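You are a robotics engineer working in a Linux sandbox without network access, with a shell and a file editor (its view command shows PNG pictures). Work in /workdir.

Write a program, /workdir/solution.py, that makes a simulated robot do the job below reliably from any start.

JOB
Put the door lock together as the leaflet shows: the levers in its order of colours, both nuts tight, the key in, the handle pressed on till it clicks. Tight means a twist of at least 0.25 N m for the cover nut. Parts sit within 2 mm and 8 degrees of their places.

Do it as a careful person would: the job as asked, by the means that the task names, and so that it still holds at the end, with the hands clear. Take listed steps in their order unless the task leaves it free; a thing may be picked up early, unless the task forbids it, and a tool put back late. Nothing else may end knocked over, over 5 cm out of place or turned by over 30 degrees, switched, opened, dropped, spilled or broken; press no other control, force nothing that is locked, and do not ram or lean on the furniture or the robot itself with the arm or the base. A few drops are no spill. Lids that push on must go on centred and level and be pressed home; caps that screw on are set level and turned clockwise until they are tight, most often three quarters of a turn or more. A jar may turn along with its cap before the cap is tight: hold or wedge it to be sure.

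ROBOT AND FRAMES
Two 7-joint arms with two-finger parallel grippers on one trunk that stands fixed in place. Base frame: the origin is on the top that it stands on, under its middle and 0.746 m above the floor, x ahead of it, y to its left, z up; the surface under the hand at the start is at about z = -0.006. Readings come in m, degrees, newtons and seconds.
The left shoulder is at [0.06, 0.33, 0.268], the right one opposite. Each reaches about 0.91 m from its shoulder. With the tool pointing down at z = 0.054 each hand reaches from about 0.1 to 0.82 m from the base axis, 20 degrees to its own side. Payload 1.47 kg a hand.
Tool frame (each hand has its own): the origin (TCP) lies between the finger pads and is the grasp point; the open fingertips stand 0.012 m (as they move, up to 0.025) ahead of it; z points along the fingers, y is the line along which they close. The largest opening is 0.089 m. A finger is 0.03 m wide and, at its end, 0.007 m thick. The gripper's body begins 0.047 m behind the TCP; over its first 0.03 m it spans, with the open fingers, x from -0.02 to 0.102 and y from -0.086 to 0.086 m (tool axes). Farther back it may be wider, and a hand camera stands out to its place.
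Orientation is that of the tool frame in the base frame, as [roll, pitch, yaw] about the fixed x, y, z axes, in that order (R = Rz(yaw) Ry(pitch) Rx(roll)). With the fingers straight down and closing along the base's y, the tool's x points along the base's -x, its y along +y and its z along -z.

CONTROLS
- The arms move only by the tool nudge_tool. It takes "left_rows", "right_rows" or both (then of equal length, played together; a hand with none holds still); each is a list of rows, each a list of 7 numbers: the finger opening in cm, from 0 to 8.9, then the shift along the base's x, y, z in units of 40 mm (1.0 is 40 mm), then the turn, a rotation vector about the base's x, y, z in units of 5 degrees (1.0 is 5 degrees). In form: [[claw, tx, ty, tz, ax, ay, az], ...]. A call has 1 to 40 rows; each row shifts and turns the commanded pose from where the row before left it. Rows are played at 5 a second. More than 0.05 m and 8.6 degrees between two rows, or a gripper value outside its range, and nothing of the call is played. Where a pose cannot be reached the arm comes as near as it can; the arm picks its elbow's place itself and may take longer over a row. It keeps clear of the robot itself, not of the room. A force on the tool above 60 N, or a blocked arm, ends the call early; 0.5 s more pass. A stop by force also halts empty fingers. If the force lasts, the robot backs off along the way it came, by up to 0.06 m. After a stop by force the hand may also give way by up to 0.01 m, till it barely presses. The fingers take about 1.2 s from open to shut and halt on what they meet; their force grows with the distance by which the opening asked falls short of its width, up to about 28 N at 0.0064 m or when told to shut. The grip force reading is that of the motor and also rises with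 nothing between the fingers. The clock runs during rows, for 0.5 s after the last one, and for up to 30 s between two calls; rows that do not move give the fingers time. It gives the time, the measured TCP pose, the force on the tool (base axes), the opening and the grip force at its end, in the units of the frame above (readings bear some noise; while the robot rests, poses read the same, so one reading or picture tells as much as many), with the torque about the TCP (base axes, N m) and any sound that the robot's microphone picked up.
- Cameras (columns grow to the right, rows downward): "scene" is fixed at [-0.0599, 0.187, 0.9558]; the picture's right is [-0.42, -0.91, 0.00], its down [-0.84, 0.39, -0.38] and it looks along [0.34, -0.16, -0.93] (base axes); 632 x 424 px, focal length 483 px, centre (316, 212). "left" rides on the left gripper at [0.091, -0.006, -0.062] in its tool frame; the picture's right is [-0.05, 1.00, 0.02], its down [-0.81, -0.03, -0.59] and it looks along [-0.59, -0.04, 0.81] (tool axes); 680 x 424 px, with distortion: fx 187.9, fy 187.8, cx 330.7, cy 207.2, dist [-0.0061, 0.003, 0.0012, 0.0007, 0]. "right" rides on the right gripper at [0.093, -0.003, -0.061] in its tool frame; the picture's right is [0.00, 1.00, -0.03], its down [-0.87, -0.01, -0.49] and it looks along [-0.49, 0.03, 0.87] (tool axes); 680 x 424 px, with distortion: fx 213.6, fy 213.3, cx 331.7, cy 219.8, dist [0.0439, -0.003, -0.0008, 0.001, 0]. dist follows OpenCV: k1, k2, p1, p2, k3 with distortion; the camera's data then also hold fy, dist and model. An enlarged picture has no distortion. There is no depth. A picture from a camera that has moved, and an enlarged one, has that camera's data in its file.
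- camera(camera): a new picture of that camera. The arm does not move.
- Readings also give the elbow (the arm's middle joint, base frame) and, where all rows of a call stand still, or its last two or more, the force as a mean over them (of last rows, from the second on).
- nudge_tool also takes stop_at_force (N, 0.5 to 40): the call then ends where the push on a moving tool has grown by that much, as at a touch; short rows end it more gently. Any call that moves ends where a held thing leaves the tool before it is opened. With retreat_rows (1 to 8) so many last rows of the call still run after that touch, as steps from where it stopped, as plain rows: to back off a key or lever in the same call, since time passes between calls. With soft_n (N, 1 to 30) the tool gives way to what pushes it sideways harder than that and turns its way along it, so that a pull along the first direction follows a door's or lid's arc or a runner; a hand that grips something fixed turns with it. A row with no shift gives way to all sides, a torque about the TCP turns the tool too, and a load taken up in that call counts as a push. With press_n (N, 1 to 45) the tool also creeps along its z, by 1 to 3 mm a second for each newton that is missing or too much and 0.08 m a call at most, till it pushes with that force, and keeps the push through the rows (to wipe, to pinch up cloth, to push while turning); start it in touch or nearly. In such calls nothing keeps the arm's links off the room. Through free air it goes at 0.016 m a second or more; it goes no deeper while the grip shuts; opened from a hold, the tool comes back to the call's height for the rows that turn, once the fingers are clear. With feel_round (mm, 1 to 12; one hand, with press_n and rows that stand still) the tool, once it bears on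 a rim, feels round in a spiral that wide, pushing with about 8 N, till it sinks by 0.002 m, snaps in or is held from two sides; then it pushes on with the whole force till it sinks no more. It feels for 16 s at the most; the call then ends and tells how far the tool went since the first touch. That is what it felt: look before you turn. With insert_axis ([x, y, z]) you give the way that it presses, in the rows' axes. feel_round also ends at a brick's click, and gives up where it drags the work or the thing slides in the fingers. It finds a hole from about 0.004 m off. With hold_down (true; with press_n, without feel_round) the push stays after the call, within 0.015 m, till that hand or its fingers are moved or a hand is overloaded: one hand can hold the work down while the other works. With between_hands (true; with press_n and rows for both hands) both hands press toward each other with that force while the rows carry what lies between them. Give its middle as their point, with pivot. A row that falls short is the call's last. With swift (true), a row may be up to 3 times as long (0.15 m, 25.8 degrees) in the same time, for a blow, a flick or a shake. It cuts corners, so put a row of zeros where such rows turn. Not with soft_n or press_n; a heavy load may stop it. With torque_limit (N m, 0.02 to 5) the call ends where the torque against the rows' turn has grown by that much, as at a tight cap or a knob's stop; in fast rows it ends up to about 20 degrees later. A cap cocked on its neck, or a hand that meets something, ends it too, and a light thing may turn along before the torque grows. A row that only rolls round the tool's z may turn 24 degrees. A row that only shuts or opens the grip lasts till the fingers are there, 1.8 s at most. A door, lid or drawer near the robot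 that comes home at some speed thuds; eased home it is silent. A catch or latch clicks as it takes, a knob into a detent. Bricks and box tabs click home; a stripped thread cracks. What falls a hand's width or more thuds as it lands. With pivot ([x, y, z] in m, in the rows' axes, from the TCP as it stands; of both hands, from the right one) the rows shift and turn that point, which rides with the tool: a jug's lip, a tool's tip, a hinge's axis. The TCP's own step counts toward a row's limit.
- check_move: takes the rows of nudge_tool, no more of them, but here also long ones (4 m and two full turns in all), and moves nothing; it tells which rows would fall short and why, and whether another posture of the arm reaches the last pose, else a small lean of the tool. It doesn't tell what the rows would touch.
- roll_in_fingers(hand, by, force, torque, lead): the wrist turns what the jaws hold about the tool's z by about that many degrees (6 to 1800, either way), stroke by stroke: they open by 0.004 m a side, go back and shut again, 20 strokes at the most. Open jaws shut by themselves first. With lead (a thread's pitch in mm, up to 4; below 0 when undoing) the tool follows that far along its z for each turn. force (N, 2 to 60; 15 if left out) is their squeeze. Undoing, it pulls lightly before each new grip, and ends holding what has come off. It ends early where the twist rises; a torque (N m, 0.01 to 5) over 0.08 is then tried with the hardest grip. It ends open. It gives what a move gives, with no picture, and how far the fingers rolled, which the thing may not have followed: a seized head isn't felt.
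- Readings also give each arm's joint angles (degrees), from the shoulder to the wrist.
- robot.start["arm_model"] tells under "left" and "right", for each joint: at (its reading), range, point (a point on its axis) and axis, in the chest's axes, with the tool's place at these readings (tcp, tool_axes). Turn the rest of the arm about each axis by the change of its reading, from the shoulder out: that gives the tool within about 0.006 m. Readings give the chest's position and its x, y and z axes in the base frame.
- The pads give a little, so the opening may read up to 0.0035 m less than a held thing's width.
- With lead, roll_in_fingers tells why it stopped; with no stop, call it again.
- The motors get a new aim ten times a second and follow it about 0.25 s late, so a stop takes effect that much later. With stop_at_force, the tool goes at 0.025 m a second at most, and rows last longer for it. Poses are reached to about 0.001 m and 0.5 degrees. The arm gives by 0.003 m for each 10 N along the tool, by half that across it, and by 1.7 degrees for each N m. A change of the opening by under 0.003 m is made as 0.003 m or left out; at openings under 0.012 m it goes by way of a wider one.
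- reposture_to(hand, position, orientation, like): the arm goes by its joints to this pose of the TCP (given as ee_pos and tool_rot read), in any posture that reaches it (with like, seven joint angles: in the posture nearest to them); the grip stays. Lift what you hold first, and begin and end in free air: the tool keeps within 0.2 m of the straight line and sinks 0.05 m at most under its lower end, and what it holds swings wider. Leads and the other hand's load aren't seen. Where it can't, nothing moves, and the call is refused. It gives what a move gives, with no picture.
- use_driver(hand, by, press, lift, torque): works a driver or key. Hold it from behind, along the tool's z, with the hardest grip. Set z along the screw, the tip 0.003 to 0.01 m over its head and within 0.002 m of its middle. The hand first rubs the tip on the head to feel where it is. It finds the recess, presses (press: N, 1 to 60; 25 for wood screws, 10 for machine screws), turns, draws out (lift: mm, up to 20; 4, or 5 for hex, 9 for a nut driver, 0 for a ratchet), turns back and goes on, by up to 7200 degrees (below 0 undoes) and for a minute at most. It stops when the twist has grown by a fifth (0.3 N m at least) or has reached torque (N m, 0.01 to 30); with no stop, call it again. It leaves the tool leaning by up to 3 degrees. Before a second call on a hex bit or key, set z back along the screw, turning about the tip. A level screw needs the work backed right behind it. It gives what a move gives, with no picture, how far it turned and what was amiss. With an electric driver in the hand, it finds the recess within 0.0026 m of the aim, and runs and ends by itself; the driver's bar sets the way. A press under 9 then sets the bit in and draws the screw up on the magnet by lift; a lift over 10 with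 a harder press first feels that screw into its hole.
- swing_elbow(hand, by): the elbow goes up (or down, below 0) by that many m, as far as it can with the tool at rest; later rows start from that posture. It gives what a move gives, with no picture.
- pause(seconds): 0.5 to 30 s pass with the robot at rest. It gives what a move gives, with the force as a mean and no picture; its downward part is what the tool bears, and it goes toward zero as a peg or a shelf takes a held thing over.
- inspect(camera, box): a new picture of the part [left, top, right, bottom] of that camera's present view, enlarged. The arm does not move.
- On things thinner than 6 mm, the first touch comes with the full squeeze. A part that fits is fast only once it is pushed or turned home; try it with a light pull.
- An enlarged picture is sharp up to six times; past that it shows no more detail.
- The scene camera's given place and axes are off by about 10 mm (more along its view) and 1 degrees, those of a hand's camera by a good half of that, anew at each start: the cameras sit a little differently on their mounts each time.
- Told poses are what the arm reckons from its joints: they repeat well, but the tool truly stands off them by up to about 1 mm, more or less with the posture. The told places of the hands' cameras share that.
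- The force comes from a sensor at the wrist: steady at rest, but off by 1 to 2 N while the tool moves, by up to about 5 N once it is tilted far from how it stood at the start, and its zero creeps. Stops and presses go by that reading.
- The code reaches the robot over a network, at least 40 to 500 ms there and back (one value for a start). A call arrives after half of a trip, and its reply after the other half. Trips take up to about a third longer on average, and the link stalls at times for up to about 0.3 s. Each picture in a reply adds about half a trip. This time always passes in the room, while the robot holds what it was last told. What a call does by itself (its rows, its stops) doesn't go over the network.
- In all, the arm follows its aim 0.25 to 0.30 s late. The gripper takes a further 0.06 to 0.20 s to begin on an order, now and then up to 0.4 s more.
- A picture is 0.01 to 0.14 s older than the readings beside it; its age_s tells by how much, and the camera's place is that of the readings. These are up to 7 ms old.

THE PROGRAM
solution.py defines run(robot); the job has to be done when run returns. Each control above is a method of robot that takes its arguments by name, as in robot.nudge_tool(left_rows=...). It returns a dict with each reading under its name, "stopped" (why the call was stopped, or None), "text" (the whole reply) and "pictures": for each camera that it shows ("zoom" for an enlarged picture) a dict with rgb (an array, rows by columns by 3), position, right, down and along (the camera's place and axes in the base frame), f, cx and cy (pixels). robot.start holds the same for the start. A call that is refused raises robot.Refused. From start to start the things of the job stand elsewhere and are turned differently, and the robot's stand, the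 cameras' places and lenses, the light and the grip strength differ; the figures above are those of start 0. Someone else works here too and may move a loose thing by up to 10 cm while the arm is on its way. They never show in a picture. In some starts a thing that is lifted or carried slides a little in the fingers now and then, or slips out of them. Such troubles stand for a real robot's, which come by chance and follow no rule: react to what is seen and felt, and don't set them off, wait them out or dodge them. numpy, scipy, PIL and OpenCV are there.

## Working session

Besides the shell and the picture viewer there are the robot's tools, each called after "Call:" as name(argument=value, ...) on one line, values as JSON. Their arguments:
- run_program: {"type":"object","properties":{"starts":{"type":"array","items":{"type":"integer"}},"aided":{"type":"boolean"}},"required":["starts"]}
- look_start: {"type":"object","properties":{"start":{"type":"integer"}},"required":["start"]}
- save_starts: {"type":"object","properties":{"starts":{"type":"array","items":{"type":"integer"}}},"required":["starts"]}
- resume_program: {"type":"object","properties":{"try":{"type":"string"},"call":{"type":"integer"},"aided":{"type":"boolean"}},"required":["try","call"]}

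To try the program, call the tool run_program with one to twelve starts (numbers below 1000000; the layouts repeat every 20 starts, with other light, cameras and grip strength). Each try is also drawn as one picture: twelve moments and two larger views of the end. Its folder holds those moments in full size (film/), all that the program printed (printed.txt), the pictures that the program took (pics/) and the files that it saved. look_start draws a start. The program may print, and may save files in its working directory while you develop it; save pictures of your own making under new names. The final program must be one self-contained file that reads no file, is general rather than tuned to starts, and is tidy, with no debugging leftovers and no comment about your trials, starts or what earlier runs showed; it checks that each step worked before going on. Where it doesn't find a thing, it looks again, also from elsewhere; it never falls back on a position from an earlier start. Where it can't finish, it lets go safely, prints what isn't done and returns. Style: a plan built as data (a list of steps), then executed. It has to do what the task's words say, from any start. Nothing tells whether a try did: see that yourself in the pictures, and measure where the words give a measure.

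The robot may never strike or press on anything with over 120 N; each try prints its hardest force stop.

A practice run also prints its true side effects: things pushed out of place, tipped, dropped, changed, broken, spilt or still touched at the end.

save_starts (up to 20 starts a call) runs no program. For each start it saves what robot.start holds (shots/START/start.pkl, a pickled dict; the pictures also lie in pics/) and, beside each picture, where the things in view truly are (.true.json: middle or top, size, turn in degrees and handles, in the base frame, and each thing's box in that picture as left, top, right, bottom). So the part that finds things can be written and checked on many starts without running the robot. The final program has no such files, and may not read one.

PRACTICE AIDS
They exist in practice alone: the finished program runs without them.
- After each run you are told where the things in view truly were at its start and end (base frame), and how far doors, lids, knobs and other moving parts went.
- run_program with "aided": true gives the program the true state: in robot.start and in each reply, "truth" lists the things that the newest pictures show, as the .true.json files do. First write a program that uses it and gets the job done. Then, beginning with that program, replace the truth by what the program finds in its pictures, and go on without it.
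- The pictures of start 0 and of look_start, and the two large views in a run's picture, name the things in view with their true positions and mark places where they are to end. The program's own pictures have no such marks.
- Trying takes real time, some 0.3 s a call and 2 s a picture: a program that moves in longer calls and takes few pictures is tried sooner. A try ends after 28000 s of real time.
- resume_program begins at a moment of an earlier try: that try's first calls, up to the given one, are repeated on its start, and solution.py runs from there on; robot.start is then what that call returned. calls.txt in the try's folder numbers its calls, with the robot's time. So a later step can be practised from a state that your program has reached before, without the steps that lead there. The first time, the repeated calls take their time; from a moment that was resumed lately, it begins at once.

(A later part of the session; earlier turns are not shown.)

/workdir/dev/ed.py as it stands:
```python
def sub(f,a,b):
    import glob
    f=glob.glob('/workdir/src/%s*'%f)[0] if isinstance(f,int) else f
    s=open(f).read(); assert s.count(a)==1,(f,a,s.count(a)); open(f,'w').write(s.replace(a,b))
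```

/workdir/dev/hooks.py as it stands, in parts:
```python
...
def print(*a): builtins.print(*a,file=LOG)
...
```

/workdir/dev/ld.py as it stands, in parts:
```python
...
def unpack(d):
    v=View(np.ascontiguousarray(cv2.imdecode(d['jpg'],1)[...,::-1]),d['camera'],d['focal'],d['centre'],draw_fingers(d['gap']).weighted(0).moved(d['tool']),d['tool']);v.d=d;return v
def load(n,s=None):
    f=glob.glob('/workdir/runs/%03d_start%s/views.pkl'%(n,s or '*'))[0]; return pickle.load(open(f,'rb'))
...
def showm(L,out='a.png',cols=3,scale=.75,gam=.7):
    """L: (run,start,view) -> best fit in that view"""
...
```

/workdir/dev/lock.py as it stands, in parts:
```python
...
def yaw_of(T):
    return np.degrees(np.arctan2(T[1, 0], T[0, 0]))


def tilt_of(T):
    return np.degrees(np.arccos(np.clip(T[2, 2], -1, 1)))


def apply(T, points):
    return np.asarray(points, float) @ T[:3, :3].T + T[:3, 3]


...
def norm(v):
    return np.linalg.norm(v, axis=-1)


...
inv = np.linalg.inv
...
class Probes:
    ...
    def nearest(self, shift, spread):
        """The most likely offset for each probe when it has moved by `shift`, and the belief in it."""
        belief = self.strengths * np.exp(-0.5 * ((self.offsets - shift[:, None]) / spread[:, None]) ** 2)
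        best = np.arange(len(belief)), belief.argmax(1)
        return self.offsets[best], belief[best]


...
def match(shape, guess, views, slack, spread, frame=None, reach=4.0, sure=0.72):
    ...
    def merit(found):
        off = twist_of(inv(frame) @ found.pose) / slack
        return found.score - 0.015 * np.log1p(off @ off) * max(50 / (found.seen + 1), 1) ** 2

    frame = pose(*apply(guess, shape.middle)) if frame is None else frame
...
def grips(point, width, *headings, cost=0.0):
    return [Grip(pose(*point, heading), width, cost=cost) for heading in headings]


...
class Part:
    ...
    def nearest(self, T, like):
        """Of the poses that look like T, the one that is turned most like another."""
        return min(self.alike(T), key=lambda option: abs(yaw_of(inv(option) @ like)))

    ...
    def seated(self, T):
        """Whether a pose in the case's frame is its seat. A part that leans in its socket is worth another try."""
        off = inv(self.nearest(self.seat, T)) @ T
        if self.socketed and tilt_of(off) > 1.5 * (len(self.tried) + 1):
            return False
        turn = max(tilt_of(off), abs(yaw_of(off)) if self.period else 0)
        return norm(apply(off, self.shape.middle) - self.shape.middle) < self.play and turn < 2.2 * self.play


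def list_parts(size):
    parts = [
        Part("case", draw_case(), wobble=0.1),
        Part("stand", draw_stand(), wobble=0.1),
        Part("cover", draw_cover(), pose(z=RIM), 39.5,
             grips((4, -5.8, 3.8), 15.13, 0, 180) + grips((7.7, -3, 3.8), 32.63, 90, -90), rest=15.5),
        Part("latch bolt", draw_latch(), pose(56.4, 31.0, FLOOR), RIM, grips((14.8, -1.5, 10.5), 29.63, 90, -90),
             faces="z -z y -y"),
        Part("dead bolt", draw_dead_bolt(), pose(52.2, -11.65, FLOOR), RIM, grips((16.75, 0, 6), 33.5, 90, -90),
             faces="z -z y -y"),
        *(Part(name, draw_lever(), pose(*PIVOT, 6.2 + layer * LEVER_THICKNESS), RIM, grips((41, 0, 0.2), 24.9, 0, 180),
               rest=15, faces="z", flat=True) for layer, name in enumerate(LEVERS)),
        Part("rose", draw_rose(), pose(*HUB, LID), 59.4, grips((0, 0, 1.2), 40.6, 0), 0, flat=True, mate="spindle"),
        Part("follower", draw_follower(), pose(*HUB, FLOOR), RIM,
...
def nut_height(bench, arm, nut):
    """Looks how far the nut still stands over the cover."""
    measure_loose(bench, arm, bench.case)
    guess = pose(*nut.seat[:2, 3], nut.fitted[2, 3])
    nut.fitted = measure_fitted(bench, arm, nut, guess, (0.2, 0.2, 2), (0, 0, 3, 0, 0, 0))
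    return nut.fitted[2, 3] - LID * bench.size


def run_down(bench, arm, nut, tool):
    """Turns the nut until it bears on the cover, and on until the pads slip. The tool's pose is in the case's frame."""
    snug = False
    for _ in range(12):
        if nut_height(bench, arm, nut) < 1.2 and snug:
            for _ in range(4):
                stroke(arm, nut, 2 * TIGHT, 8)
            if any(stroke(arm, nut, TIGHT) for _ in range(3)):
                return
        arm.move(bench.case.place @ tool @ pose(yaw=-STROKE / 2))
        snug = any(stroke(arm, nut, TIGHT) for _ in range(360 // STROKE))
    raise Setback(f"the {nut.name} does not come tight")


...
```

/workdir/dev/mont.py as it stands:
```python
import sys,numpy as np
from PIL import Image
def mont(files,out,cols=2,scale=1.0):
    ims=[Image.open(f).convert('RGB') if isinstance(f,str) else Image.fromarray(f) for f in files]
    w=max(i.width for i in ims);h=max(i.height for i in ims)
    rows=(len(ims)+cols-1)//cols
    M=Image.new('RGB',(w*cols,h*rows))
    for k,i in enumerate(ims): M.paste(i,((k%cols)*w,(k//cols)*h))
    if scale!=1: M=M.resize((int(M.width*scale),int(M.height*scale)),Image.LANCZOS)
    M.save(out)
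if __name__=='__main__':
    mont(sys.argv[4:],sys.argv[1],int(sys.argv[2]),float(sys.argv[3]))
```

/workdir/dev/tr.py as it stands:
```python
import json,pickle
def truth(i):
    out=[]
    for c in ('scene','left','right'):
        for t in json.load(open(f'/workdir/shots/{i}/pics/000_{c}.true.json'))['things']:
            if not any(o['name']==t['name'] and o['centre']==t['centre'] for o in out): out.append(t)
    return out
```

```bash
cd /workdir && cat src/35_drawings.py; cat dev/hooks.py dev/full.py dev/part.sh dev/sum.sh dev/ld.py dev/ed.py
```

```text
# ---------------------------------------------------------------- the hand and the lock's parts, at nominal size

FLOOR, RIM, LID = 2.73, 24.57, 27.5
HUB, PIVOT, KEYWAY = (-50.23, 7.74), (-9.57, -11.64), (17.5, -34.3)
STUDS = (-17.32, 23.23), (55.32, -37.83)
STUMP = (-21.23, 0.0)
LEVER_THICKNESS = 2.75
THREAD, PITCH = 6.3, 1.0
STAND_TOP, HANDLE_TOP, SPRING_RADIUS = 20.7, 53.65, 5.65
LEAFLET_SLOPE = rotation(0, 60)
LEAFLET_LABELS = (103.6, 240.3), (173.9, 240.3), (-178.6, 147.9), (-108.4, 147.9)


def fingertip(gap):
    """How far the fingertips stand ahead of the tool's origin at this opening."""
    return np.sqrt(55 ** 2 - (gap / 2 - 8.935) ** 2) - 30.04


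def draw_fingers(gap):
    finger = (prism(rounded(1.4, 38.8, -14.6, 14.6, 2.85), 0, 2.05)
              + prism(rounded(0, 40, -15.85, 15.85, 4), 2.05, 7, skip=range(4, 11))
              + solid([rectangle(17, 50, -11, 11)], 7, 12.7) + solid([rectangle(37, 80, -19, 19)], 2, 24))
    finger = finger.moved(pose(0, gap / 2, fingertip(gap), 90) @ rotation(1, 90))
    return finger + finger.moved(pose(yaw=180))


def hand_boxes(gap):
    """Low and high corners of the boxes that enclose the hand's half on the side of positive y."""
    tip, y = fingertip(gap), gap / 2
    wedge = [[(-16, y, tip - 50), (16, y + 7.7 + 0.45 * up, tip - up)] for up in range(0, 36, 3)]
    return np.array(wedge + [[(-20, y, tip - 50), (20, y + 24, tip - 34)], [(-20, 0, -80), (20, y + 42, tip - 50)],
                             [(-20, 0, -100), (102, 45, -47)]])


def draw_case():
    walls = [(-72.5, -50.3), (69.94, -50.3), (69.94, -47.6), (-69.8, -47.6), (-69.8, 47.6), (69.94, 47.6),
             (69.94, 50.3), (-72.5, 50.3)]
    shape = box(-72.5, 72.5, -50.3, 50.3, 0, FLOOR) + prism(walls, FLOOR, RIM, skip=(1, 5))
    for *outline, top in ((69.94, 72.5, -50.3, -26.98, RIM), (69.94, 72.5, 3.61, 19.53, RIM),
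                          (69.94, 72.5, 42.46, 50.3, RIM), (-5.43, 3.92, 31.2, 35.0, 12.12),
                          (-5.43, 3.92, 42.37, 46.3, 12.12), (22.95, 27.04, 19.54, 32.58, 20.62),
                          (30.16, 53.25, 16.7, 19.9, 12.47), (30.16, 53.25, 32.5, 34.9, 12.47),
                          (30.16, 53.25, 19.9, 32.5, 8.42)):
        shape += box(*outline, FLOOR, top, 0.33)
    shape += turned([(12.79, FLOOR), (12.79, 8.32), (10.77, 8.32), (9.63, 7.11), (9.63, FLOOR)], *HUB)
    shape += turned([(6.76, FLOOR), (6.76, 6.87), (5.29, 6.87), (3.33, 5.05), (3.33, FLOOR)], *KEYWAY)
    shape += turned([(2.92, FLOOR), (2.92, 22.39), (1.75, 24.44)], *PIVOT)
    shape += turned([(1.92, FLOOR), (1.92, 15.16), (0.97, 17.12)], -42.51, 30.02)
    for stud in STUDS:
        shape += turned([(4.26, FLOOR), (4.26, RIM), (2.93, RIM), (2.93, 37.78), (1.95, 39.45)], *stud)
    return shape


def draw_latch():
    head = [(0, -10.25), (6.76, -10.25), (6.76, -13.24), (12.47, -13.24), (12.47, -10.25), (18.06, -10.25),
            (29.63, 8.0), (29.63, 10.25), (12.47, 10.25), (12.47, 13.24), (6.76, 13.24), (6.76, 10.25), (0, 10.25)]
    return (prism(head, 0, 18.8, radius=0.4) + box(-117.6, 0, 5.04, 10.25, 0, 7.5, 0.3)
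            + box(-117.6, -112.35, -5.6, 5.04, 0, 12.3, 0.3))


def draw_dead_bolt():
    tail = [(-72.5, -9.61), (-44.68, -9.61), (-41.74, -5.82), (-28.03, -5.82), (-25.16, -11.53), (0, -11.53),
            (0, 11.51), (-72.5, 11.51)]
    return (box(0, 33.5, -14.56, 14.56, 0, 19.1, 1.2) + prism(tail, 0, 3.45, [rectangle(-65.42, -47.76, -3.5, 3.5)])
            + turned([(2.25, 3.45), (2.25, 16.5), (1.17, 19.55)], *STUMP))


def draw_follower():
    return (turned([(9.16, 0), (9.16, 23.68), (8.23, 24.75)]) + marking(rectangle(-4.15, 4.15, -4.15, 4.15), 24.75)
            + box(-3.78, 3.78, 8.5, 25.1, 6.2, 12.45, 1.0).weighted(2))


def draw_spring():
    turns = np.linspace(0, 10, 420)
    x = np.interp(turns, (0, 1.2, 8.8, 10), (-12.3, -11.26, 11.26, 12.3))
    coil = tube(np.c_[x, 4.8 * np.cos(2 * np.pi * turns), 4.8 * np.sin(2 * np.pi * turns)], 0.8).moved(rotation(0, 250))
    return coil + solid([disc(4.0)], -12, 12).moved(rotation(1, 90))


def draw_lever():
    """The belly and the gate differ from lever to lever, and are left out."""
    outline = [(-7.6, -6.7), (-2.8, -11.5), (13.53, -12.45), (20.25, -9.5), (34, -9.5), (40.8, -12.45),
               (51.2, -12.45), (53.15, 0), (51.2, 12.45), (-2.8, 11.5), (-7.6, 6.7)]
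    holes = [rectangle(27, 33.5, -5.2, 4.45), rectangle(37.2, 44.7, -3.45, 3.45), disc(3.7, n=12)]
    return (prism(outline, 0, LEVER_THICKNESS, holes, skip=(2, 3, 4, 12, 18))
            + marking(rectangle(7.28, 24.7, -8.53, 10.85), LEVER_THICKNESS).weighted(0.5))


def draw_spacer():
    return turned([(7.78, 0.37), (7.78, 5.23), (7.41, 5.6), (3.83, 5.6), (3.24, 5.0), (3.24, 0.59)])


def draw_cover():
    x, y = KEYWAY
    keyhole = [*disc(3.77, x, y, 12)[np.r_[10:12, 0:9]], (x - 2.16, -45.8), (x + 2.16, -45.8)]
    holes = [disc(10.0, *HUB, 36), keyhole] + [disc(3.5, *stud, 14) for stud in STUDS]
    return (prism(rectangle(-72.5, 72.5, -50.3, 50.3), 0, LID - RIM, holes)
            + box(-8.63, 24.0, -13.38, 1.75, LID - RIM, 12.1, 0.6))


def draw_nut():
    return turned([(11.45, 7.8), (11.45, 18.2), (11.2, 19.0), (3.78, 19.0), (3.15, 18.4), (3.15, 7.8)])


def draw_key():
    bow = prism(disc(12.13, n=60), -2.3, 2.3, radius=1.1) + rod((0, 0, -1.8), (0, 0, 1.8), 12.13).weighted(3)
    shank = rod((0, 0, 0), (0, 0, 48), 2.86) + solid([disc(2.8)], 0, 48)
    return bow.moved(pose(z=61.2) @ rotation(1, 90)) + shank + box(-1.5, 1.5, -11.25, -2, 5, 17.5, 0.3)


def draw_spindle():
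    return box(-3.84, 3.84, -3.84, 3.84, 0, 56.7, 0.7)


def draw_rose():
    return turned([(20.3, 0), (20.3, 6.11), (18.85, 7.82), (6.89, 7.82), (5.89, 6.82), (5.89, 1.0)])


def draw_handle():
    radius, height, curve, length = 8.9, 44.75, 10.5, 107.15
    angles = np.linspace(0, np.pi / 2, 19)
    outward = np.c_[np.cos(angles), 0 * angles, np.sin(angles)]
    path = curve * outward + (-curve, 0, height - curve)
    bend = tube(path, radius)
    for a in np.radians(np.arange(-60, 61, 6)):
        normals, ring = np.cos(a) * outward + (0, np.sin(a), 0), np.sin(a) * outward - (0, np.cos(a), 0)
        bend += edge_rows(path[1:], ring[1:], normals[:-1], normals[1:], radius)
    bar = (rod((0, 0, curve), (0, 0, length), radius) + solid([disc(8.7)], curve, length)
           + turned([(radius, length - 0.1), (radius, length)]))
    collar = turned([(8.25, 0), (9.25, 1), (9.25, 26.2), (radius, 27.2)]).weighted(2)
    neck = rod((0, 0, 27.2), (0, 0, height - curve), radius) + solid([disc(8.7)], 1, height - curve / 2)
    return collar + neck + bend + bar.moved(pose(z=height) @ rotation(1, -90))


def draw_stand():
    sockets = [rectangle(-73.2, -62, -23.9, -12.7), rectangle(-18.5, -11, -30.6, -13.8)]
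    return (prism(rectangle(-91.8, 91.8, -40.4, 51.8), 0, STAND_TOP, sockets)
            + box(34, 62.7, -28.3, -24.7, STAND_TOP, 23.7) + box(34, 62.7, -11.9, -8.3, STAND_TOP, 23.7)
            + box(-32.75, -23.3, 24, 44.3, STAND_TOP, 56.3))


def draw_leaflet():
    """The sheet, its grid of panels, and the finished lock in its last panel."""
    frames = [rectangle(-220, 220, 3.6, 320.4), rectangle(122.1, 197.9, 25.7, 80)]
    frames += [rectangle(-211.4, 211.4, 12.1, 288.2), rectangle(-211.4, 211.4, 104.3, 196.4)]
    frames += [rectangle(-141, -70.5, 12.1, 288.2), rectangle(0, 141, 104.3, 288.2), rectangle(70.5, 211.4, 12.1, 288.2)]
    return sum((marking(frame, 0, 3.0) for frame in frames), Shape()).moved(LEAFLET_SLOPE)
"""dev only: logs calls, stores views and checkpoints"""
import pickle,time,os,glob,sys,traceback,numpy as np,cv2
import lock as K
np.set_printoptions(precision=2,suppress=True,linewidth=200)
import builtins
LOG=open('log.txt','a',buffering=1)
def print(*a): builtins.print(*a,file=LOG)
def both(*a): print('PRINT',*a); STATE['echo'] and builtins.print(*a)
K.print=both
VIEWS=[];FITS=[];STATE={'tag':'','verbose':True,'echo':False};CK={}
def pack(v,**k):
    return dict(jpg=cv2.imencode('.jpg',v.rgb[...,::-1],[cv2.IMWRITE_JPEG_QUALITY,96,cv2.IMWRITE_JPEG_SAMPLING_FACTOR,cv2.IMWRITE_JPEG_SAMPLING_FACTOR_444])[1],camera=v.camera,focal=v.focal,centre=v.centre,tool=v.tool,**k)
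_look=K.Arm.look
def look(self,*a,**k):
    v=_look(self,*a,**k); v.n=len(VIEWS)
    VIEWS.append(pack(v,hand=self.hand,gap=self.gap,tag=STATE['tag'],call=N[0],q={h:np.array(self.readings[h+'_joint angles'])*K.JOINT_SIGN[h] for h in K.HANDS},truth=self.readings.get('truth')))
    return v
K.Arm.look=look
_call=K.Arm.call
N=[2]
def call(self,control,**a):
    N[0]+=1
    try: r=_call(self,control,**a)
    except K.Setback as e: print('   #%d REFUSED'%N[0],e); raise
    if control in('inspect','camera'): return r
    ex=[l for l in r['text'].split('\n') if l.strip() and not l.startswith(('left_','right_','chest','time_s','head pan')) and 'allow' not in l]
    o={k:v for k,v in a.items() if not k.endswith('rows') and k not in('hand','position','orientation','like')}
    if STATE['verbose'] or r['stopped']:
        print('   #%d t%.0f %s %s'%(N[0],self.readings['time_s'],self.hand[0],control[:5]),self.tool[:3,3].round(1),'g%.1f'%self.gap,'F',self.reading('ft_force'),*( [self.joints.round(),'cl%.0f'%self.room.clearance(self.hand,self.joints)] if control=='reposture_to' else []),o or '',' '.join(ex).replace(': the force on the tool changed by as much as was asked; the commanded pose now lies on the row\'s line, as far along as the tool got',' TOUCH')[:500])
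    return r
K.Arm.call=call
_move=K.Arm.move
MISS=[]
def move(self,*t,**k):
    r=_move(self,*t,**k)
    if not r['stopped']: MISS.append((N[0],*(self.tool-t[-1])[:3,3],*K.turn_of(self.tool@K.inv(t[-1]))))
    return r
K.Arm.move=move
_follow=K.Arm.follow
def follow(self,st):
    _follow(self,st); MISS.append((-N[0],*(self.tool-self.aim)[:3,3],*K.turn_of(self.tool@K.inv(self.aim))))
K.Arm.follow=follow
_match=K.match
def match(shape,guess,views,*a,**k):
    t=time.process_time(); f=_match(shape,guess,views,*a,**k); fr=sys._getframe(1); L=fr.f_locals
    name=L.get('name') or getattr(L.get('part'),'name','gauge'); M=K.pose(*shape.middle)
    print('      fit%d v%s %s: %.2f seen %.0f'%(len(FITS),getattr(views[-1],'n','?'),name,f.score,f.seen),K.twist_of(K.inv(guess@M)@f.pose@M),'%.1fs'%(time.process_time()-t),'CONFIRM' if len(views)>1 else '')
    FITS.append(dict(name=name,shape=K.Shape(shape.edges.astype(np.float32),shape.solids),guess=guess,views=[getattr(v,'n',None) for v in views],fit=f,args=(a,k)))
    return f
K.match=match
_cand=K.Bench.sightings
def cand(self,*a,**k):
    t=time.process_time(); R=_cand(self,*a,**k)
    print('   cand',a[0].name,' '.join('%.2f(%d,%d,%d y%d t%d)'%(f.score,*f.pose[:3,3],K.yaw_of(f.pose),K.tilt_of(f.pose)) for f in R[:5]),'%.0fs'%(time.process_time()-t))
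    return R
K.Bench.sightings=cand
K.Arm.__getstate__=lambda s:{k:({a:b for a,b in v.items() if a!='pictures'} if k=='readings' else dict(v,rgb=np.zeros((424,680,0))) if k=='lens' else v) for k,v in s.__dict__.items() if k!='robot'}
K.Bench.__getstate__=lambda s:dict(s.__dict__,views=[])
def checkpoint(tag,bench,**k):
    STATE['tag']=tag; CK[tag]=pickle.dumps(dict(bench=bench,N=N[0],**k)); print('== %s call %d cpu %.0f'%(tag,N[0],time.process_time()))
def restore(robot,run,tag):
    D=pickle.loads(pickle.load(open(glob.glob('/workdir/runs/%s*/ck.pkl'%run)[0],'rb'))[tag]); b=D['bench']
    r=dict(robot.pause(seconds=.5)); N[0]=D['N']+1
    for a in b.arms: a.robot,a.readings=robot,r; a.tool=a.told_pose()
    if isinstance(b.room.refused,list): b.room.refused=K.Room().refused
    new=K.list_parts(b.size)
    for n,p in new.items():
        for f in KEEP:
            if hasattr(b.parts[n],f): setattr(p,f,getattr(b.parts[n],f))
    for a in b.arms:
        if a.part: a.part=new[a.part.name]
    b.parts=new
    return D
KEEP=('place','fitted','lost','colour','handled','tried')
def save(**k):
    pickle.dump(CK,open('ck.pkl','wb')); pickle.dump(dict(views=VIEWS,fits=FITS,miss=MISS,**k),open('views.pkl','wb'))
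_persist=K.persist
def persist(bench,step):
    if step.part: checkpoint(step.action.__name__+' '+step.part,bench)
    return _persist(bench,step)
K.persist=persist
def resume(robot,run,tag,skip=0,count=99):
    b=restore(robot,run,tag)['bench']
    k=[s.action.__name__+' '+(s.part or '') for s in K.PLAN].index(tag)
    K.execute(b,K.PLAN[k+skip:k+skip+count]); checkpoint('end',b); return b
_held=K.measure_held
def measure_held(b,arm):
    _held(b,arm); f=arm.hold.frame; print('      held',K.twist_of(K.inv(f)@arm.hold.tool@arm.held@f),'to seat',K.twist_of(K.inv(arm.part.nearest(b.case.place@arm.part.seat,arm.tool@arm.held))@arm.tool@arm.held))
K.measure_held=measure_held
_lead=K.lead_in
def lead_in(b,arm,part,seat):
    _lead(b,arm,part,seat); print('   DEPTH',K.twist_of(K.inv(b.case.place@seat)@arm.tool@arm.held))
K.lead_in=lead_in
_accept=K.Bench.accept
def accept(b,p):
    was=p.fitted is not None; r=_accept(b,p); T=K.inv(b.case.place)@p.place
    if not was and p.handled: print('   FITTED' if r else '   LOOSE',p.name,K.twist_of(K.inv(p.nearest(p.seat,T))@T))
    return r
K.Bench.accept=accept
_choose=K.choose
def choose(b,p):
    r=_choose(b,p); print('   choose',r[0].hand,K.twist_of(r[1].frame).round(),'lean',r[1].lean,'at',K.twist_of(r[2]).round()); return r
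K.choose=choose
import sys; sys.path.insert(0,'/workdir/dev')
import hooks
import lock as K
hooks.STATE['echo']=False
def run(robot):
    try: K.run(robot)
    finally: hooks.save(truth=robot.start.get('truth'))
#!/bin/bash
# part.sh "name,name": solution that does only these parts
cat > /workdir/solution.py <<E
import sys; sys.path.insert(0,'/workdir/dev')
import hooks
import lock as K
def run(robot):
    try: K.execute(K.Bench(robot),[s for s in K.PLAN if s.part is None or s.part in '$1'.split(',')])
    finally: hooks.save()
E
#!/bin/bash
# sum.sh RUN: setbacks, sounds, slips per start
for d in /workdir/runs/$1*; do echo "--- $(basename $d)"; awk '/^== /{tag=$0; sub(/ cpu.*/,"",tag)} /Trying|Setback|LOOSE|CONFIRM|together|Stopped|heard|left the tool|feel_round|REFUSED|GAVE/{if(tag!=last){print tag; last=tag}; l=$0; if(l==prev){n++} else {print substr(l,1,'${2:-170}')}; prev=l}' $d/log.txt; done
from lock import *
import pickle,glob,time
from mont import mont
np.set_printoptions(precision=2,suppress=True,linewidth=170)
def unpack(d):
    v=View(np.ascontiguousarray(cv2.imdecode(d['jpg'],1)[...,::-1]),d['camera'],d['focal'],d['centre'],draw_fingers(d['gap']).weighted(0).moved(d['tool']),d['tool']);v.d=d;return v
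def load(n,s=None):
    f=glob.glob('/workdir/runs/%03d_start%s/views.pkl'%(n,s or '*'))[0]; return pickle.load(open(f,'rb'))
def draw(shape,T,v,k=1,gam=1,im=None):
    if im is None: im=cv2.resize((255*(v.rgb/255.)**gam).astype(np.uint8),None,fx=k,fy=k,interpolation=cv2.INTER_CUBIC)
    P=Probes(*probe(shape,T,v,1))
    if len(P.points):
        b=P.nearest(np.zeros(len(P.points)),1.6*(.1+.5*P.pixel))[1]
        for u,x in zip(v.project(apply(T,P.points)),b): cv2.circle(im,tuple(np.rint(((u+.5)*k-.5)*8).astype(int)),6,(0,255,0) if x>.5 else (255,0,0),-1,cv2.LINE_AA,3)
    return im
from tr import truth
def survey(s):
    f=sorted(glob.glob('/workdir/runs/00[679]_start%d/views.pkl'%s))[-1];D=pickle.load(open(f,'rb'))
    V=[unpack(d) for d in D['views']];T=truth(s%20)
    for d in D['views']:
        for t in d['truth'] or []:
            if not any(o['name']==t['name'] for o in T): T.append(t)
    TT={}
    for d in D['views'][::-1]+[D]:
        for t in d['truth'] or []:
            n=t['name']
            if n in TT and n=='cover nut' and norm(np.subtract(TT[n]['centre'],t['centre']))>.01: n+=' 2'
            TT.setdefault(n,t)
    return V,TT
def rectv(v,F,xr,yr,k=3,gam=.7):
    xs=np.arange(xr[0],xr[1],1/k);ys=np.arange(yr[1],yr[0],-1/k)
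    P=np.stack([*np.meshgrid(xs,ys),np.zeros((len(ys),len(xs)))],-1)
    return np.uint8(255*(cv2.remap(v.rgb,v.project(apply(F,P)).astype(np.float32),None,cv2.INTER_CUBIC)/255)**gam)
def tpose(t,z=None): return pose(t['centre'][0]*1000,t['centre'][1]*1000,t['foot_top_z'][0]*1000 if z is None else z,t['yaw'])
def show(D,ids,out='a.png',cols=3,scale=1,gam=.7,plain=False):
    ims=[]
    for i in ids:
        F=D['fits'][i];v=unpack(D['views'][F['views'][-1]])
        im=draw(Shape() if plain else Shape(F['shape'].edges.astype(float),F['shape'].solids).scaled(F['fit'].size),F['fit'].pose,v,1,gam)
        cv2.putText(im,'%d %s %.2f'%(i,F['name'],F['fit'].score),(4,20),0,.7,(0,255,255),2);ims.append(im)
    mont(ims,out,cols,scale)
def showv(D,ids,out='a.png',cols=3,scale=1,gam=.7):
    ims=[]
    for i in ids:
        im=np.uint8(255*(unpack(D['views'][i]).rgb/255)**gam);cv2.putText(im,'v%d'%i,(4,20),0,.7,(0,255,255),2);ims.append(im)
    mont(ims,out,cols,scale)
def ck(run,tag): return pickle.loads(pickle.load(open(glob.glob('/workdir/runs/%s*/ck.pkl'%run)[0],'rb'))[tag])
def showm(L,out='a.png',cols=3,scale=.75,gam=.7):
    """L: (run,start,view) -> best fit in that view"""
    ims=[];cache={}
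    for r,s,n in L:
        if (r,s) not in cache: cache.clear();cache[r,s]=load(r,s)
        D=cache[r,s];v=unpack(D['views'][n]);Fs=[F for F in D['fits'] if F['views'][-1]==n]
        F=max(Fs,key=lambda F:F['fit'].score) if Fs else None
        im=draw(Shape(F['shape'].edges.astype(float),F['shape'].solids).scaled(F['fit'].size),F['fit'].pose,v,1,gam) if F else np.uint8(255*(v.rgb/255)**gam)
        cv2.putText(im,'%d:%d %s'%(s,n,'%s %.2f'%(F['name'],F['fit'].score) if F else ''),(4,20),0,.7,(0,255,255),2);ims.append(im)
    mont(ims,out,cols,scale)
def sub(f,a,b):
    import glob
    f=glob.glob('/workdir/src/%s*'%f)[0] if isinstance(f,int) else f
    s=open(f).read(); assert s.count(a)==1,(f,a,s.count(a)); open(f,'w').write(s.replace(a,b))
```

```bash
cd /workdir && for d in runs/0{29,3,4}*; do [ -f $d/log.txt ] && awk -v d=$(basename $d) '/^== /{tag=$0; sub(/ call.*/,"",tag)} /left the tool|leaves the tool/{print d, tag, substr($0,1,150)}' $d/log.txt; done; echo; for d in runs/04[4-6]*; do echo $d $(grep -c "not in the fingers" $d/log.txt) $(grep -E "Stopped|together" $d/log.txt | cut -c1-100); done
```

```text
031_start44 == set_in yellow lever    #191 t255 r nudge [298.7 -28.7  42.4] g0.0 F [0.1 0.4 0.6] {'stop_at_force': 4.0} stopped in row 7 (right hand): the held thing left the tool; the 
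037_start61 == set_in spring    #226 t305 r nudge [ 387.  -302.2   51.8] g34.3 F [0.3 0.4 0.7]  stopped in row 2 (right hand): the held thing left the tool; the commanded pose is 
044_start78 == set_in third lever    #246 t450 r nudge [152.7  30.   51.7] g0.0 F [-0.2  0.7  0.2]  stopped in row 1 (right hand): the held thing left the tool; the commanded pose is n
044_start78 == set_in third lever PRINT Setback: the right hand did not get there: stopped in row 1 (right hand): the held thing left the tool; the commanded pose is now the measured o
044_start88 == set_in first lever    #230 t347 r nudge [ 192.2 -168.1  121.9] g0.0 F [ 0.4 -0.4 -0.2]  stopped in row 4 (right hand): the held thing left the tool; the commanded pose i
044_start88 == set_in first lever PRINT Setback: the right hand did not get there: stopped in row 4 (right hand): the held thing left the tool; the commanded pose is now the measured o
044_start88 == set_in first lever    #336 t457 r nudge [ 193.3 -167.1   42.7] g0.0 F [ 0.6 -0.2  0.1] {'stop_at_force': 3} stopped in row 8 (right hand): the held thing left the tool; 
046_start104 == set_in latch bolt    #66 t100 l nudge [342.7 -63.9  69.6] g0.0 F [ 0.5 -0.3  0.3]  stopped in row 3 (left hand): the held thing left the tool; the commanded pose is now
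046_start104 == set_in latch bolt PRINT Setback: the left hand did not get there: stopped in row 3 (left hand): the held thing left the tool; the commanded pose is now the measured one
046_start104 == set_in latch bolt    #94 t156 l nudge [340.6 -61.3 116.1] g0.0 F [ 0.  -0.3  0.5]  stopped in row 5 (left hand): the held thing left the tool; the commanded pose is now
046_start104 == set_in latch bolt PRINT Setback: the left hand did not get there: stopped in row 5 (left hand): the held thing left the tool; the commanded pose is now the measured one
046_start104 == set_in first lever    #264 t415 r nudge [210.2 256.1 119.1] g0.0 F [ 0.7 -0.6 -0.6]  stopped in row 4 (right hand): the held thing left the tool; the commanded pose is n
046_start104 == set_in first lever PRINT Setback: the right hand did not get there: stopped in row 4 (right hand): the held thing left the tool; the commanded pose is now the measured o
046_start106 == set_in follower    #84 t147 r nudge [485.9 204.8  77.2] g0.0 F [-0.3 -0.7 -0.4]  stopped in row 6 (right hand): the held thing left the tool; the commanded pose is no
046_start106 == set_in follower PRINT Setback: the right hand did not get there: stopped in row 6 (right hand): the held thing left the tool; the commanded pose is now the measured o
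046_start116 == tighten second nut    #660 t1084 r nudge [ 212.5 -391.7   66.1] g0.0 F [0.3 0.6 0.7]  stopped in row 1 (right hand): the held thing left the tool; the commanded pose is 

runs/044_start78 0 PRINT The lock is together.
runs/044_start80 0 PRINT Stopped: 10 attempts to put the spacer on failed. Not done: put the spacer on, put the cover o
runs/044_start88 0 PRINT Stopped: 10 attempts to put the first lever in failed. Not done: put the first lever in, put t
runs/044_start95 0 PRINT Stopped: the spring is nowhere to be found. Not done: put the spring in, tuck the spring down,
runs/045_start100 0 PRINT The lock is together.
runs/045_start108 0 PRINT Stopped: the key is nowhere to be found. Not done: put the key in, put the spindle in, put the
runs/045_start115 0 PRINT The lock is together.
runs/046_start101 0 PRINT Stopped: 10 attempts to tighten the second nut failed. Not done: tighten the second nut, put t
runs/046_start103 0 PRINT The lock is together.
runs/046_start104 0 PRINT Stopped: the first lever is nowhere to be found. Not done: put the first lever in, put the sec
runs/046_start106 0 PRINT Stopped: no hand can bring the follower to its seat. Not done: put the follower in, put the sp
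runs/046_start107 0 PRINT Stopped: no hand can bring the key to its seat. Not done: put the key in, put the spindle in,
runs/046_start116 0 PRINT The lock is together.
```

View /workdir/start0/pics/000_scene.png

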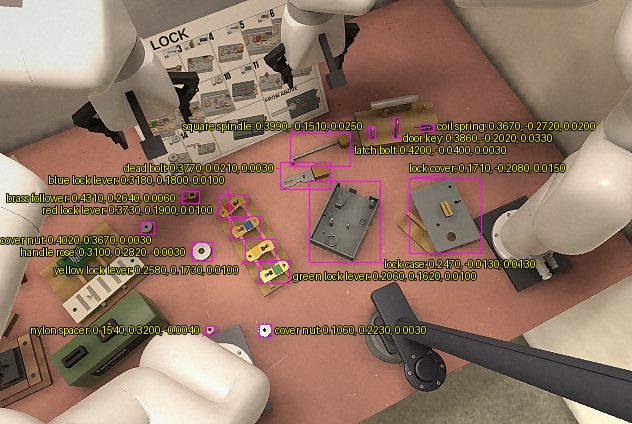

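```bash
cd /workdir && cp -r src dev/src_046 && cd dev && cat > e1.py <<'E'
from ed import sub
sub(60,'''        """Whether a pose in the case's frame is its seat. A part that leans in its socket is worth another try."""
        off = inv(self.nearest(self.seat, T)) @ T
        if self.socketed and tilt_of(off) > 1.5 * (len(self.tried) + 1):
            return False
        turn = max(tilt_of(off), abs(yaw_of(off)) if self.period else 0)
        return norm(apply(off, self.shape.middle) - self.shape.middle) < self.play and turn < 2.2 * self.play
''','''        """Whether a pose in the case's frame is its seat."""
        off, point = inv(self.nearest(self.seat, T)) @ T, self.shape.middle * (not self.socketed)
        turn = max(tilt_of(off), abs(yaw_of(off)) if self.period else 0)
        return norm(apply(off, point) - point) < self.play and turn < 2.2 * self.play
''')
sub(60,'grips((7.7, -3, 3.8), 32.63, 90, -90), rest=15.5),','grips((7.7, -3, 3.8), 32.63, 90, -90), rest=15.5, weight=8),')
sub(40,'''        return found.score - 0.015 * np.log1p(off @ off) * max(50 / (found.seen + 1), 1) ** 2
''','''        return found.score - 0.015 * np.log1p(off @ off) * max(50 / (found.seen + 1), 1) ** 2
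''')
sub(75,'nut_height(bench, arm, nut) < 1.2 and snug','nut_height(bench, arm, nut) < THREAD / 2 and snug')
E
python e1.py; cd ..; grep -n "key" runs/046_start107/log.txt | grep fit | head -30; grep -A14 "== press_home" runs/046_start103/log.txt | cut -c1-220;  grep -A40 "== set_in cover" runs/046_start101/log.txt | cut -c1-200 | head -30
```

```text
845:      fit164 v190 key: 0.78 seen 70 [ 0.18 -0.16 -0.    0.27 -0.09  1.27] 0.0s 
849:      fit166 v192 key: 0.85 seen 78 [ 0.11 -0.04  0.05  0.08  0.04  0.33] 0.0s 
858:      fit167 v193 key: 0.73 seen 81 [-0.07 -0.45  0.07  0.06 -0.16  0.34] 0.1s 
861:      fit168 v194 key: 0.76 seen 81 [-0.04  0.04  0.09  0.08  0.    0.18] 0.0s 
866:      fit171 v197 key: 0.77 seen 81 [-0.02  0.05  0.05 -0.06  0.04  0.11] 0.0s 
877:      fit175 v201 key: 0.84 seen 70 [-0.07 -2.29  0.03  3.37  0.41  0.07] 0.1s 
883:      fit176 v202 key: 0.89 seen 35 [ 0.23 -0.43  0.01  0.63  0.34 -0.7 ] 0.1s 
886:      fit177 v203 key: 0.83 seen 55 [-0.33 -0.01  0.02  0.02 -0.05  0.36] 0.0s 
895:      fit178 v204 key: 0.52 seen 27 [ 0.28 -3.33  0.35 -7.83 -0.07  6.03] 1.2s 
898:      fit179 v205 key: 0.53 seen 27 [ 0.01 -0.02  0.04 -0.    0.   -0.02] 1.4s 
903:      fit182 v208 key: 0.53 seen 27 [-0.02 -0.02  0.06 -0.    0.01 -0.05] 1.3s 
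910:      fit185 v211 key: 0.52 seen 26 [-0.01  0.17 -0.02 -0.04  0.   -0.06] 1.4s 
913:      fit186 v212 key: 0.53 seen 26 [ 0.   -0.2   0.07  0.03 -0.04 -0.01] 1.4s 
921:      fit187 v213 key: 0.53 seen 26 [ 0.03  0.02  0.03 -0.01 -0.01  0.01] 1.3s 
926:      fit190 v216 key: 0.57 seen 26 [-0.07 -0.    0.02 -0.02  0.09 -0.16] 1.4s 
933:      fit193 v219 key: 0.57 seen 27 [ 0.04  0.05 -0.   -0.01 -0.03 -0.01] 1.4s 
936:      fit194 v220 key: 0.57 seen 27 [-0.   -0.11  0.07  0.01 -0.03 -0.01] 1.3s 
944:      fit195 v221 key: 0.54 seen 27 [ 0.06  0.02  0.02 -0.01 -0.01  0.02] 1.4s 
949:      fit198 v224 key: 0.56 seen 27 [-0.19 -0.66 -0.18  0.06  0.2  -0.24] 1.4s 
956:      fit201 v227 key: 0.49 seen 27 [ 0.08 -0.09 -0.04  0.01 -0.11  0.09] 1.7s 
959:      fit202 v228 key: 0.55 seen 27 [-0.01  0.15 -0.17 -0.06  0.02 -0.09] 1.4s 
975:      fit203 v235 key: 0.65 seen 417 [ 0.42  0.36 -1.05  0.03  0.01  0.11] 1.4s CONFIRM
976:      fit204 v235 key: 0.66 seen 416 [-0.01 -0.01 -0.03 -0.04 -0.19  1.49] 1.4s CONFIRM
== press_home handle call 825 cpu 124
   #826 t1495 r repos [377.5 -19.5 267.7] g23.2 F [-0.3  1.   0.2] [ 75.  -2. -38. 112.  15.  77. 112.] cl66  
   #827 t1497 r repos [411.  -97.5 432.2] g23.2 F [-0.6  0.9  0.7] [ 36. -11. -12.  98.  19.  92.  71.] cl21  
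   #828 t1498 r repos [ 363.9 -104.9  447.2] g23.2 F [-0.4  0.7  0.2] [ 39. -12.  -7.  92.   7. 103.  68.] cl30  
   #829 t1501 r repos [ 219.7 -331.   577.7] g23.2 F [0.  0.5 0.2] [-38. -35.  20.  80.  -0. 135.   1.] cl110  
   #830 t1504 l repos [307.7  68.8 183.3] g45.6 F [ 0.1 -0.7 -0.2] [-40. -18.  -7. 143.  -2.  55.  60.] cl125  
   #831 t1505 l nudge [308.1  69.1 183.5] g39.6 F [ 0.1 -0.6 -0.2]  
   #832 t1506 l nudge [307.8  69.7 138.8] g39.6 F [-0.1 -0.6 -0.1]  
      fit213 v235 case: 0.65 seen 610 [ 1.18  0.16  0.56 -0.   -0.01 -0.12] 0.1s 
   #834 t1509 l nudge [307.8  69.6 139.3] g0.0 F [-0.1 -0.6 -0.2]  
   #835 t1510 l nudge [307.8  68.1 127.1] g0.0 F [-0.2 -0.4 -0.1]  
   #836 t1514 l nudge [308.   67.9 114.9] g0.0 F [ 0.  -0.5  0.5] {'stop_at_force': 3} stopped in row 17 (left hand) TOUCH
   #837 t1518 l nudge [310.6  66.6 113.2] g0.0 F [ 0.3  1.4 14.4] {'press_n': 15, 'insert_axis': [0, 0, -1]} 
   #838 t1522 l nudge [313.1  64.4 112.7] g0.0 F [-1.8  2.5 30.7] {'press_n': 30, 'insert_axis': [0, 0, -1]} 
   #839 t1526 l nudge [315.5  62.  112.6] g0.0 F [-2.4  3.7 43.4] {'press_n': 45, 'insert_axis': [0, 0, -1]} 
== set_in cover call 381 cpu 121
   choose left [ 4. -6.  4.  0.  0.  0.] lean 15 at [ 206. -293.   10.   -0.    0.    4.]
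   #382 t558 r repos [285.5  10.4 153.2] g20.5 F [-0.1  0.6 -0.3] [ 45.  -6.  11. 136.   0.  50.  28.] cl80  
   #383 t560 r repos [ 219.8 -331.7  578.3] g20.5 F [-0.3  0.3 -0.4] [-38. -35.  19.  80.  -0. 135.   1.] cl102  
   #384 t562 l repos [377.3 234.8 554. ] g38.4 F [ 0.1 -0.1  0.1] [-10. -10.  -5.  70.  -1. 121. -19.] cl131  
   #385 t564 l repos [ 205.3 -297.8  129.2] g38.4 F [0.4 0.5 0.3] [-62.  44. -16.  72.  -4.  69. -76.] cl15  
      fit107 v158 cover: 0.80 seen 355 [ 0.3   0.76 -0.73 -0.08 -0.27  0.05] 0.1s 
   #387 t567 l nudge [ 206.4 -299.1  129.8] g26.2 F [ 0.5 -0.2 -0.1]  
   #388 t570 l nudge [ 206.6 -298.3   62.1] g26.2 F [ 0.  -0.2  0.2] {'stop_at_force': 6} 
      fit108 v159 cover: 0.77 seen 305 [-0.48 -0.08 -0.28 -0.01 -0.    0.05] 0.1s 
   #390 t572 l pause [ 206.6 -298.4   62.5] g26.2 F [ 0.  -0.2  0.1] {'seconds': 0.6} 
   #391 t573 l nudge [ 206.6 -297.9   49.4] g26.2 F [ 0.1 -0.1  0.3] {'stop_at_force': 5} 
   #392 t574 l nudge [ 206.6 -297.8   38.9] g26.2 F [ 0.6 -0.3  0. ] {'stop_at_force': 5} 
   #393 t576 l nudge [ 206.5 -297.9   39.1] g15.7 F [ 0.4 -0.9  0.6]  
   #394 t577 l nudge [ 205.3 -297.    81.7] g15.7 F [-1.4  0.3 -7.5]  
   #395 t579 l pause [ 206.1 -297.5   83.2] g15.7 F [ 0.   1.4 -6.2] {'seconds': 0.6} 
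   #396 t582 l nudge [ 205.9 -297.7   50.6] g15.7 F [ 0.1 -0.3 -3. ] {'stop_at_force': 5} stopped in row 15 (left hand) TOUCH
   #397 t583 l nudge [ 206.8 -297.6   51.4] g19.8 F [ 0.1 -0.3 -0.4]  
   #398 t585 l nudge [ 206.1 -297.2  122.4] g19.8 F [-0.1 -0.2 -0.4]  
PRINT Setback: the cover is caught.
   #399 t587 l repos [ 371.  -144.6  327.1] g19.8 F [0.  0.5 0. ] [-45.  22. -12.  72.  -3.  89. -57.] cl131  
   #400 t589 l repos [295.2 351.5 594.1] g19.8 F [0.3 0.  0.6] [  4. -20.   0.  70.   0. 130.  -0.] cl131  
   #401 t592 r repos [ 220.8 -254.6  194.9] g20.5 F [-0.2  0.1 -0.8] [  6. -34.  34. 150.  -1.  90. 148.] cl55  
   #402 t594 r nudge [ 221.  -254.4  195.1] g89.0 F [-0.3  0.1 -0.6]  
   cand cover 0.91(206,-291,8 y4 t0) 0.90(206,-291,7 y4 t0) 0.51(206,-291,11 y-175 t179) 0.50(206,-291,11 y4 t179) 0.49(207,-291,16 y6 t0) 13s
   #407 t609 r repos [ 221.9 -253.7  130.8] g89.0 F [-0.4  0.  -0.8] [  4. -26.  38. 156.  -1.  77. 153.] cl56  
   #408 t610 r nudge [ 208.7 -276.7  148.9] g89.0 F [-0.2  0.  -1. ]  
   #410 t612 r nudge [ 202.6 -229.5  120.5] g89.0 F [ 0.  -0.1 -1. ]  
   #412 t613 r nudge [ 252.6 -255.4  121.5] g89.0 F [-0.1 -0.2 -0.7]  
      fit109 v166 cover: 0.85 seen 1074 [-0.03  0.22 -0.9  -0.06  0.04 -0.03] 0.1s CONFIRM
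```

```bash
cd /workdir && grep -E "CONFIRM|cand" runs/044_start88/log.txt | grep lever | sed -n 5,16p | cut -c1-200; grep -E "CONFIRM|cand" runs/046_start104/log.txt | grep lever | sed -n 5,12p | cut -c1-200;  grep -E "CONFIRM|cand" runs/044_start78/log.txt | grep lever | sed -n 5,12p | cut -c1-200; grep -E "CONFIRM|cand" runs/046_start106/log.txt | grep follower | cut -c1-200
```

```text
   cand first lever 0.92(186,-126,12 y-78 t0) 0.84(186,-126,6 y-78 t0) 0.80(186,-126,18 y-78 t0) 0.57(186,-128,-2 y-77 t0) 0.53(187,-128,28 y-79 t0) 3s
      fit52 v106 first lever: 0.91 seen 646 [-0.22 -0.03 -1.02 -0.02 -0.   -0.04] 0.0s CONFIRM
      fit53 v106 first lever: 0.91 seen 650 [-0.   -0.01 -0.02 -0.56  0.   -0.  ] 0.0s CONFIRM
   cand first lever  3s
   cand first lever  3s
   cand first lever  3s
   cand first lever  3s
   cand first lever  3s
   cand first lever 0.31(275,244,11 y-117 t0) 4s
      fit64 v129 first lever: 0.20 seen 646 [ 0.37  0.65 -0.87 -0.    0.01  1.96] 0.9s CONFIRM
      fit65 v129 first lever: 0.21 seen 675 [ 0.08  0.16 -0.77 -0.08  1.67  0.6 ] 0.9s CONFIRM
   cand third lever 0.72(154,70,14 y-93 t0) 0.70(154,70,8 y-93 t0) 0.58(154,71,21 y-94 t0) 0.55(154,71,0 y-92 t0) 0.42(155,72,30 y-96 t0) 3s
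      fit72 v100 third lever: 0.81 seen 649 [-0.12  0.27 -3.3  -0.03  0.    0.09] 0.0s CONFIRM
      fit73 v100 third lever: 0.82 seen 643 [-0.   -0.03 -0.08 -1.08  0.38  0.  ] 0.0s CONFIRM
   cand follower 0.74(486,206,-3 y167 t0) 0.60(486,206,-3 y-102 t0) 0.52(486,206,-3 y-12 t0) 0.49(486,206,-3 y73 t0) 0.38(452,466,-3 y-67 t0) 1s
   cand follower 0.74(487,211,20 y-12 t179) 0.74(488,210,36 y-12 t179) 0.72(488,210,44 y-11 t179) 0.70(488,211,28 y-11 t179) 0.70(487,209,3 y165 t0) 11s
      fit19 v47 follower: 0.69 seen 370 [ 1.42  0.98  2.18  0.24  0.06 -1.32] 0.7s CONFIRM
      fit20 v47 follower: 0.70 seen 356 [ 0.01  0.    0.11  0.44  0.09 -0.01] 0.7s CONFIRM
```

```bash
cd /workdir/dev && export OMP_NUM_THREADS=1 && python - <<'E'
from ld import *
ims=[]
D=load(46,104)
print([(i,d['tag'],d['call']) for i,d in enumerate(D['views']) if 'first lever' in d['tag']][:12])
def g(D,i): 
    im=np.uint8(255*(unpack(D['views'][i]).rgb/255)**.7);cv2.putText(im,'v%d'%i,(4,20),0,.7,(0,255,255),2);return im
ids=[i for i,d in enumerate(D['views']) if 'first lever' in d['tag']]
ims+=[g(D,i) for i in ids[2:6]]
D=load(44,88); ims.append(g(D,106))
D=load(46,106); ims.append(g(D,47))
mont(ims,'a.png',3,.75)
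E
```

```text
[(101, 'set_in first lever', 254), (102, 'set_in first lever', 257), (103, 'set_in first lever', 269), (104, 'set_in first lever', 270), (105, 'set_in first lever', 271), (106, 'set_in first lever', 272), (107, 'set_in first lever', 274), (108, 'set_in first lever', 275), (109, 'set_in first lever', 276), (110, 'set_in first lever', 277), (111, 'set_in first lever', 279), (112, 'set_in first lever', 280)]
```

View /workdir/dev/a.png

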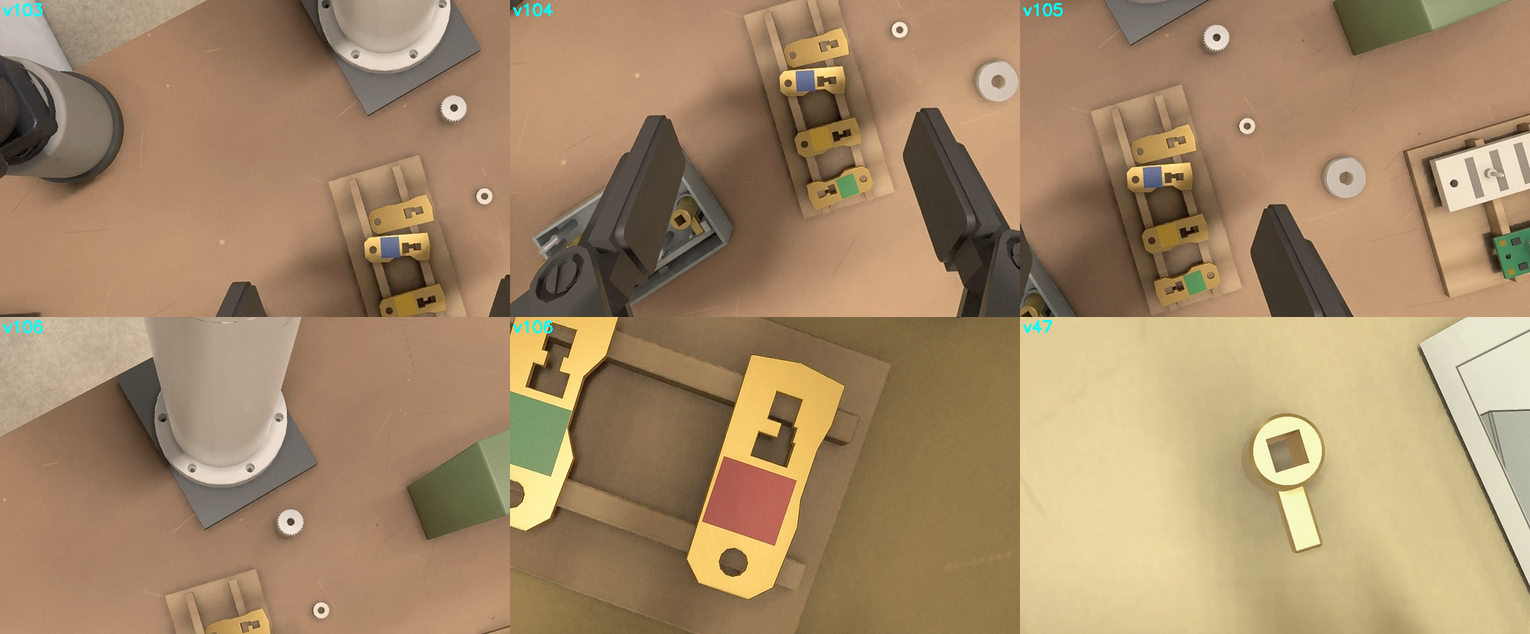

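```bash
cd /workdir/dev && export OMP_NUM_THREADS=1 && python - <<'E'
from ld import *
L=[]
for r,s in ((46,101),(46,103),(46,116),(45,100),(46,107)):
    D=load(r,s)
    for i,F in enumerate(D['fits']):
        if 'nut' in F['name']:
            d=D['views'][F['views'][-1]]; e=apply(inv(F['fit'].pose),d['camera'][:3,3])
            L.append((np.degrees(np.arctan2(e[2],norm(e[:2]))),r,s,F['views'][-1],d['tag']))
L.sort(); print(L[:14])
seen=set();M=[]
for l in L:
    if (l[1],l[2],l[4]) not in seen: seen.add((l[1],l[2],l[4])); M.append(l[1:4])
showm(M[:6])
E
```

```text
[(np.float64(39.68274070786978), 46, 101, 261, 'tighten second nut'), (np.float64(40.35491855525165), 46, 101, 263, 'tighten second nut'), (np.float64(40.69233523642725), 46, 101, 265, 'tighten second nut'), (np.float64(40.972883272758885), 46, 101, 229, 'tighten first nut'), (np.float64(41.43015643500627), 46, 101, 401, 'tighten second nut'), (np.float64(41.463735029700274), 46, 101, 267, 'tighten second nut'), (np.float64(41.48106811583739), 46, 101, 373, 'tighten second nut'), (np.float64(41.534549728193426), 46, 101, 231, 'tighten first nut'), (np.float64(41.659354718398866), 46, 101, 233, 'tighten first nut'), (np.float64(41.8038482987457), 46, 101, 317, 'tighten second nut'), (np.float64(41.89696243470256), 46, 101, 289, 'tighten second nut'), (np.float64(41.91177014086455), 46, 101, 269, 'tighten second nut'), (np.float64(41.93854334263913), 46, 101, 429, 'tighten second nut'), (np.float64(42.06178108024325), 46, 101, 235, 'tighten first nut')]
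```

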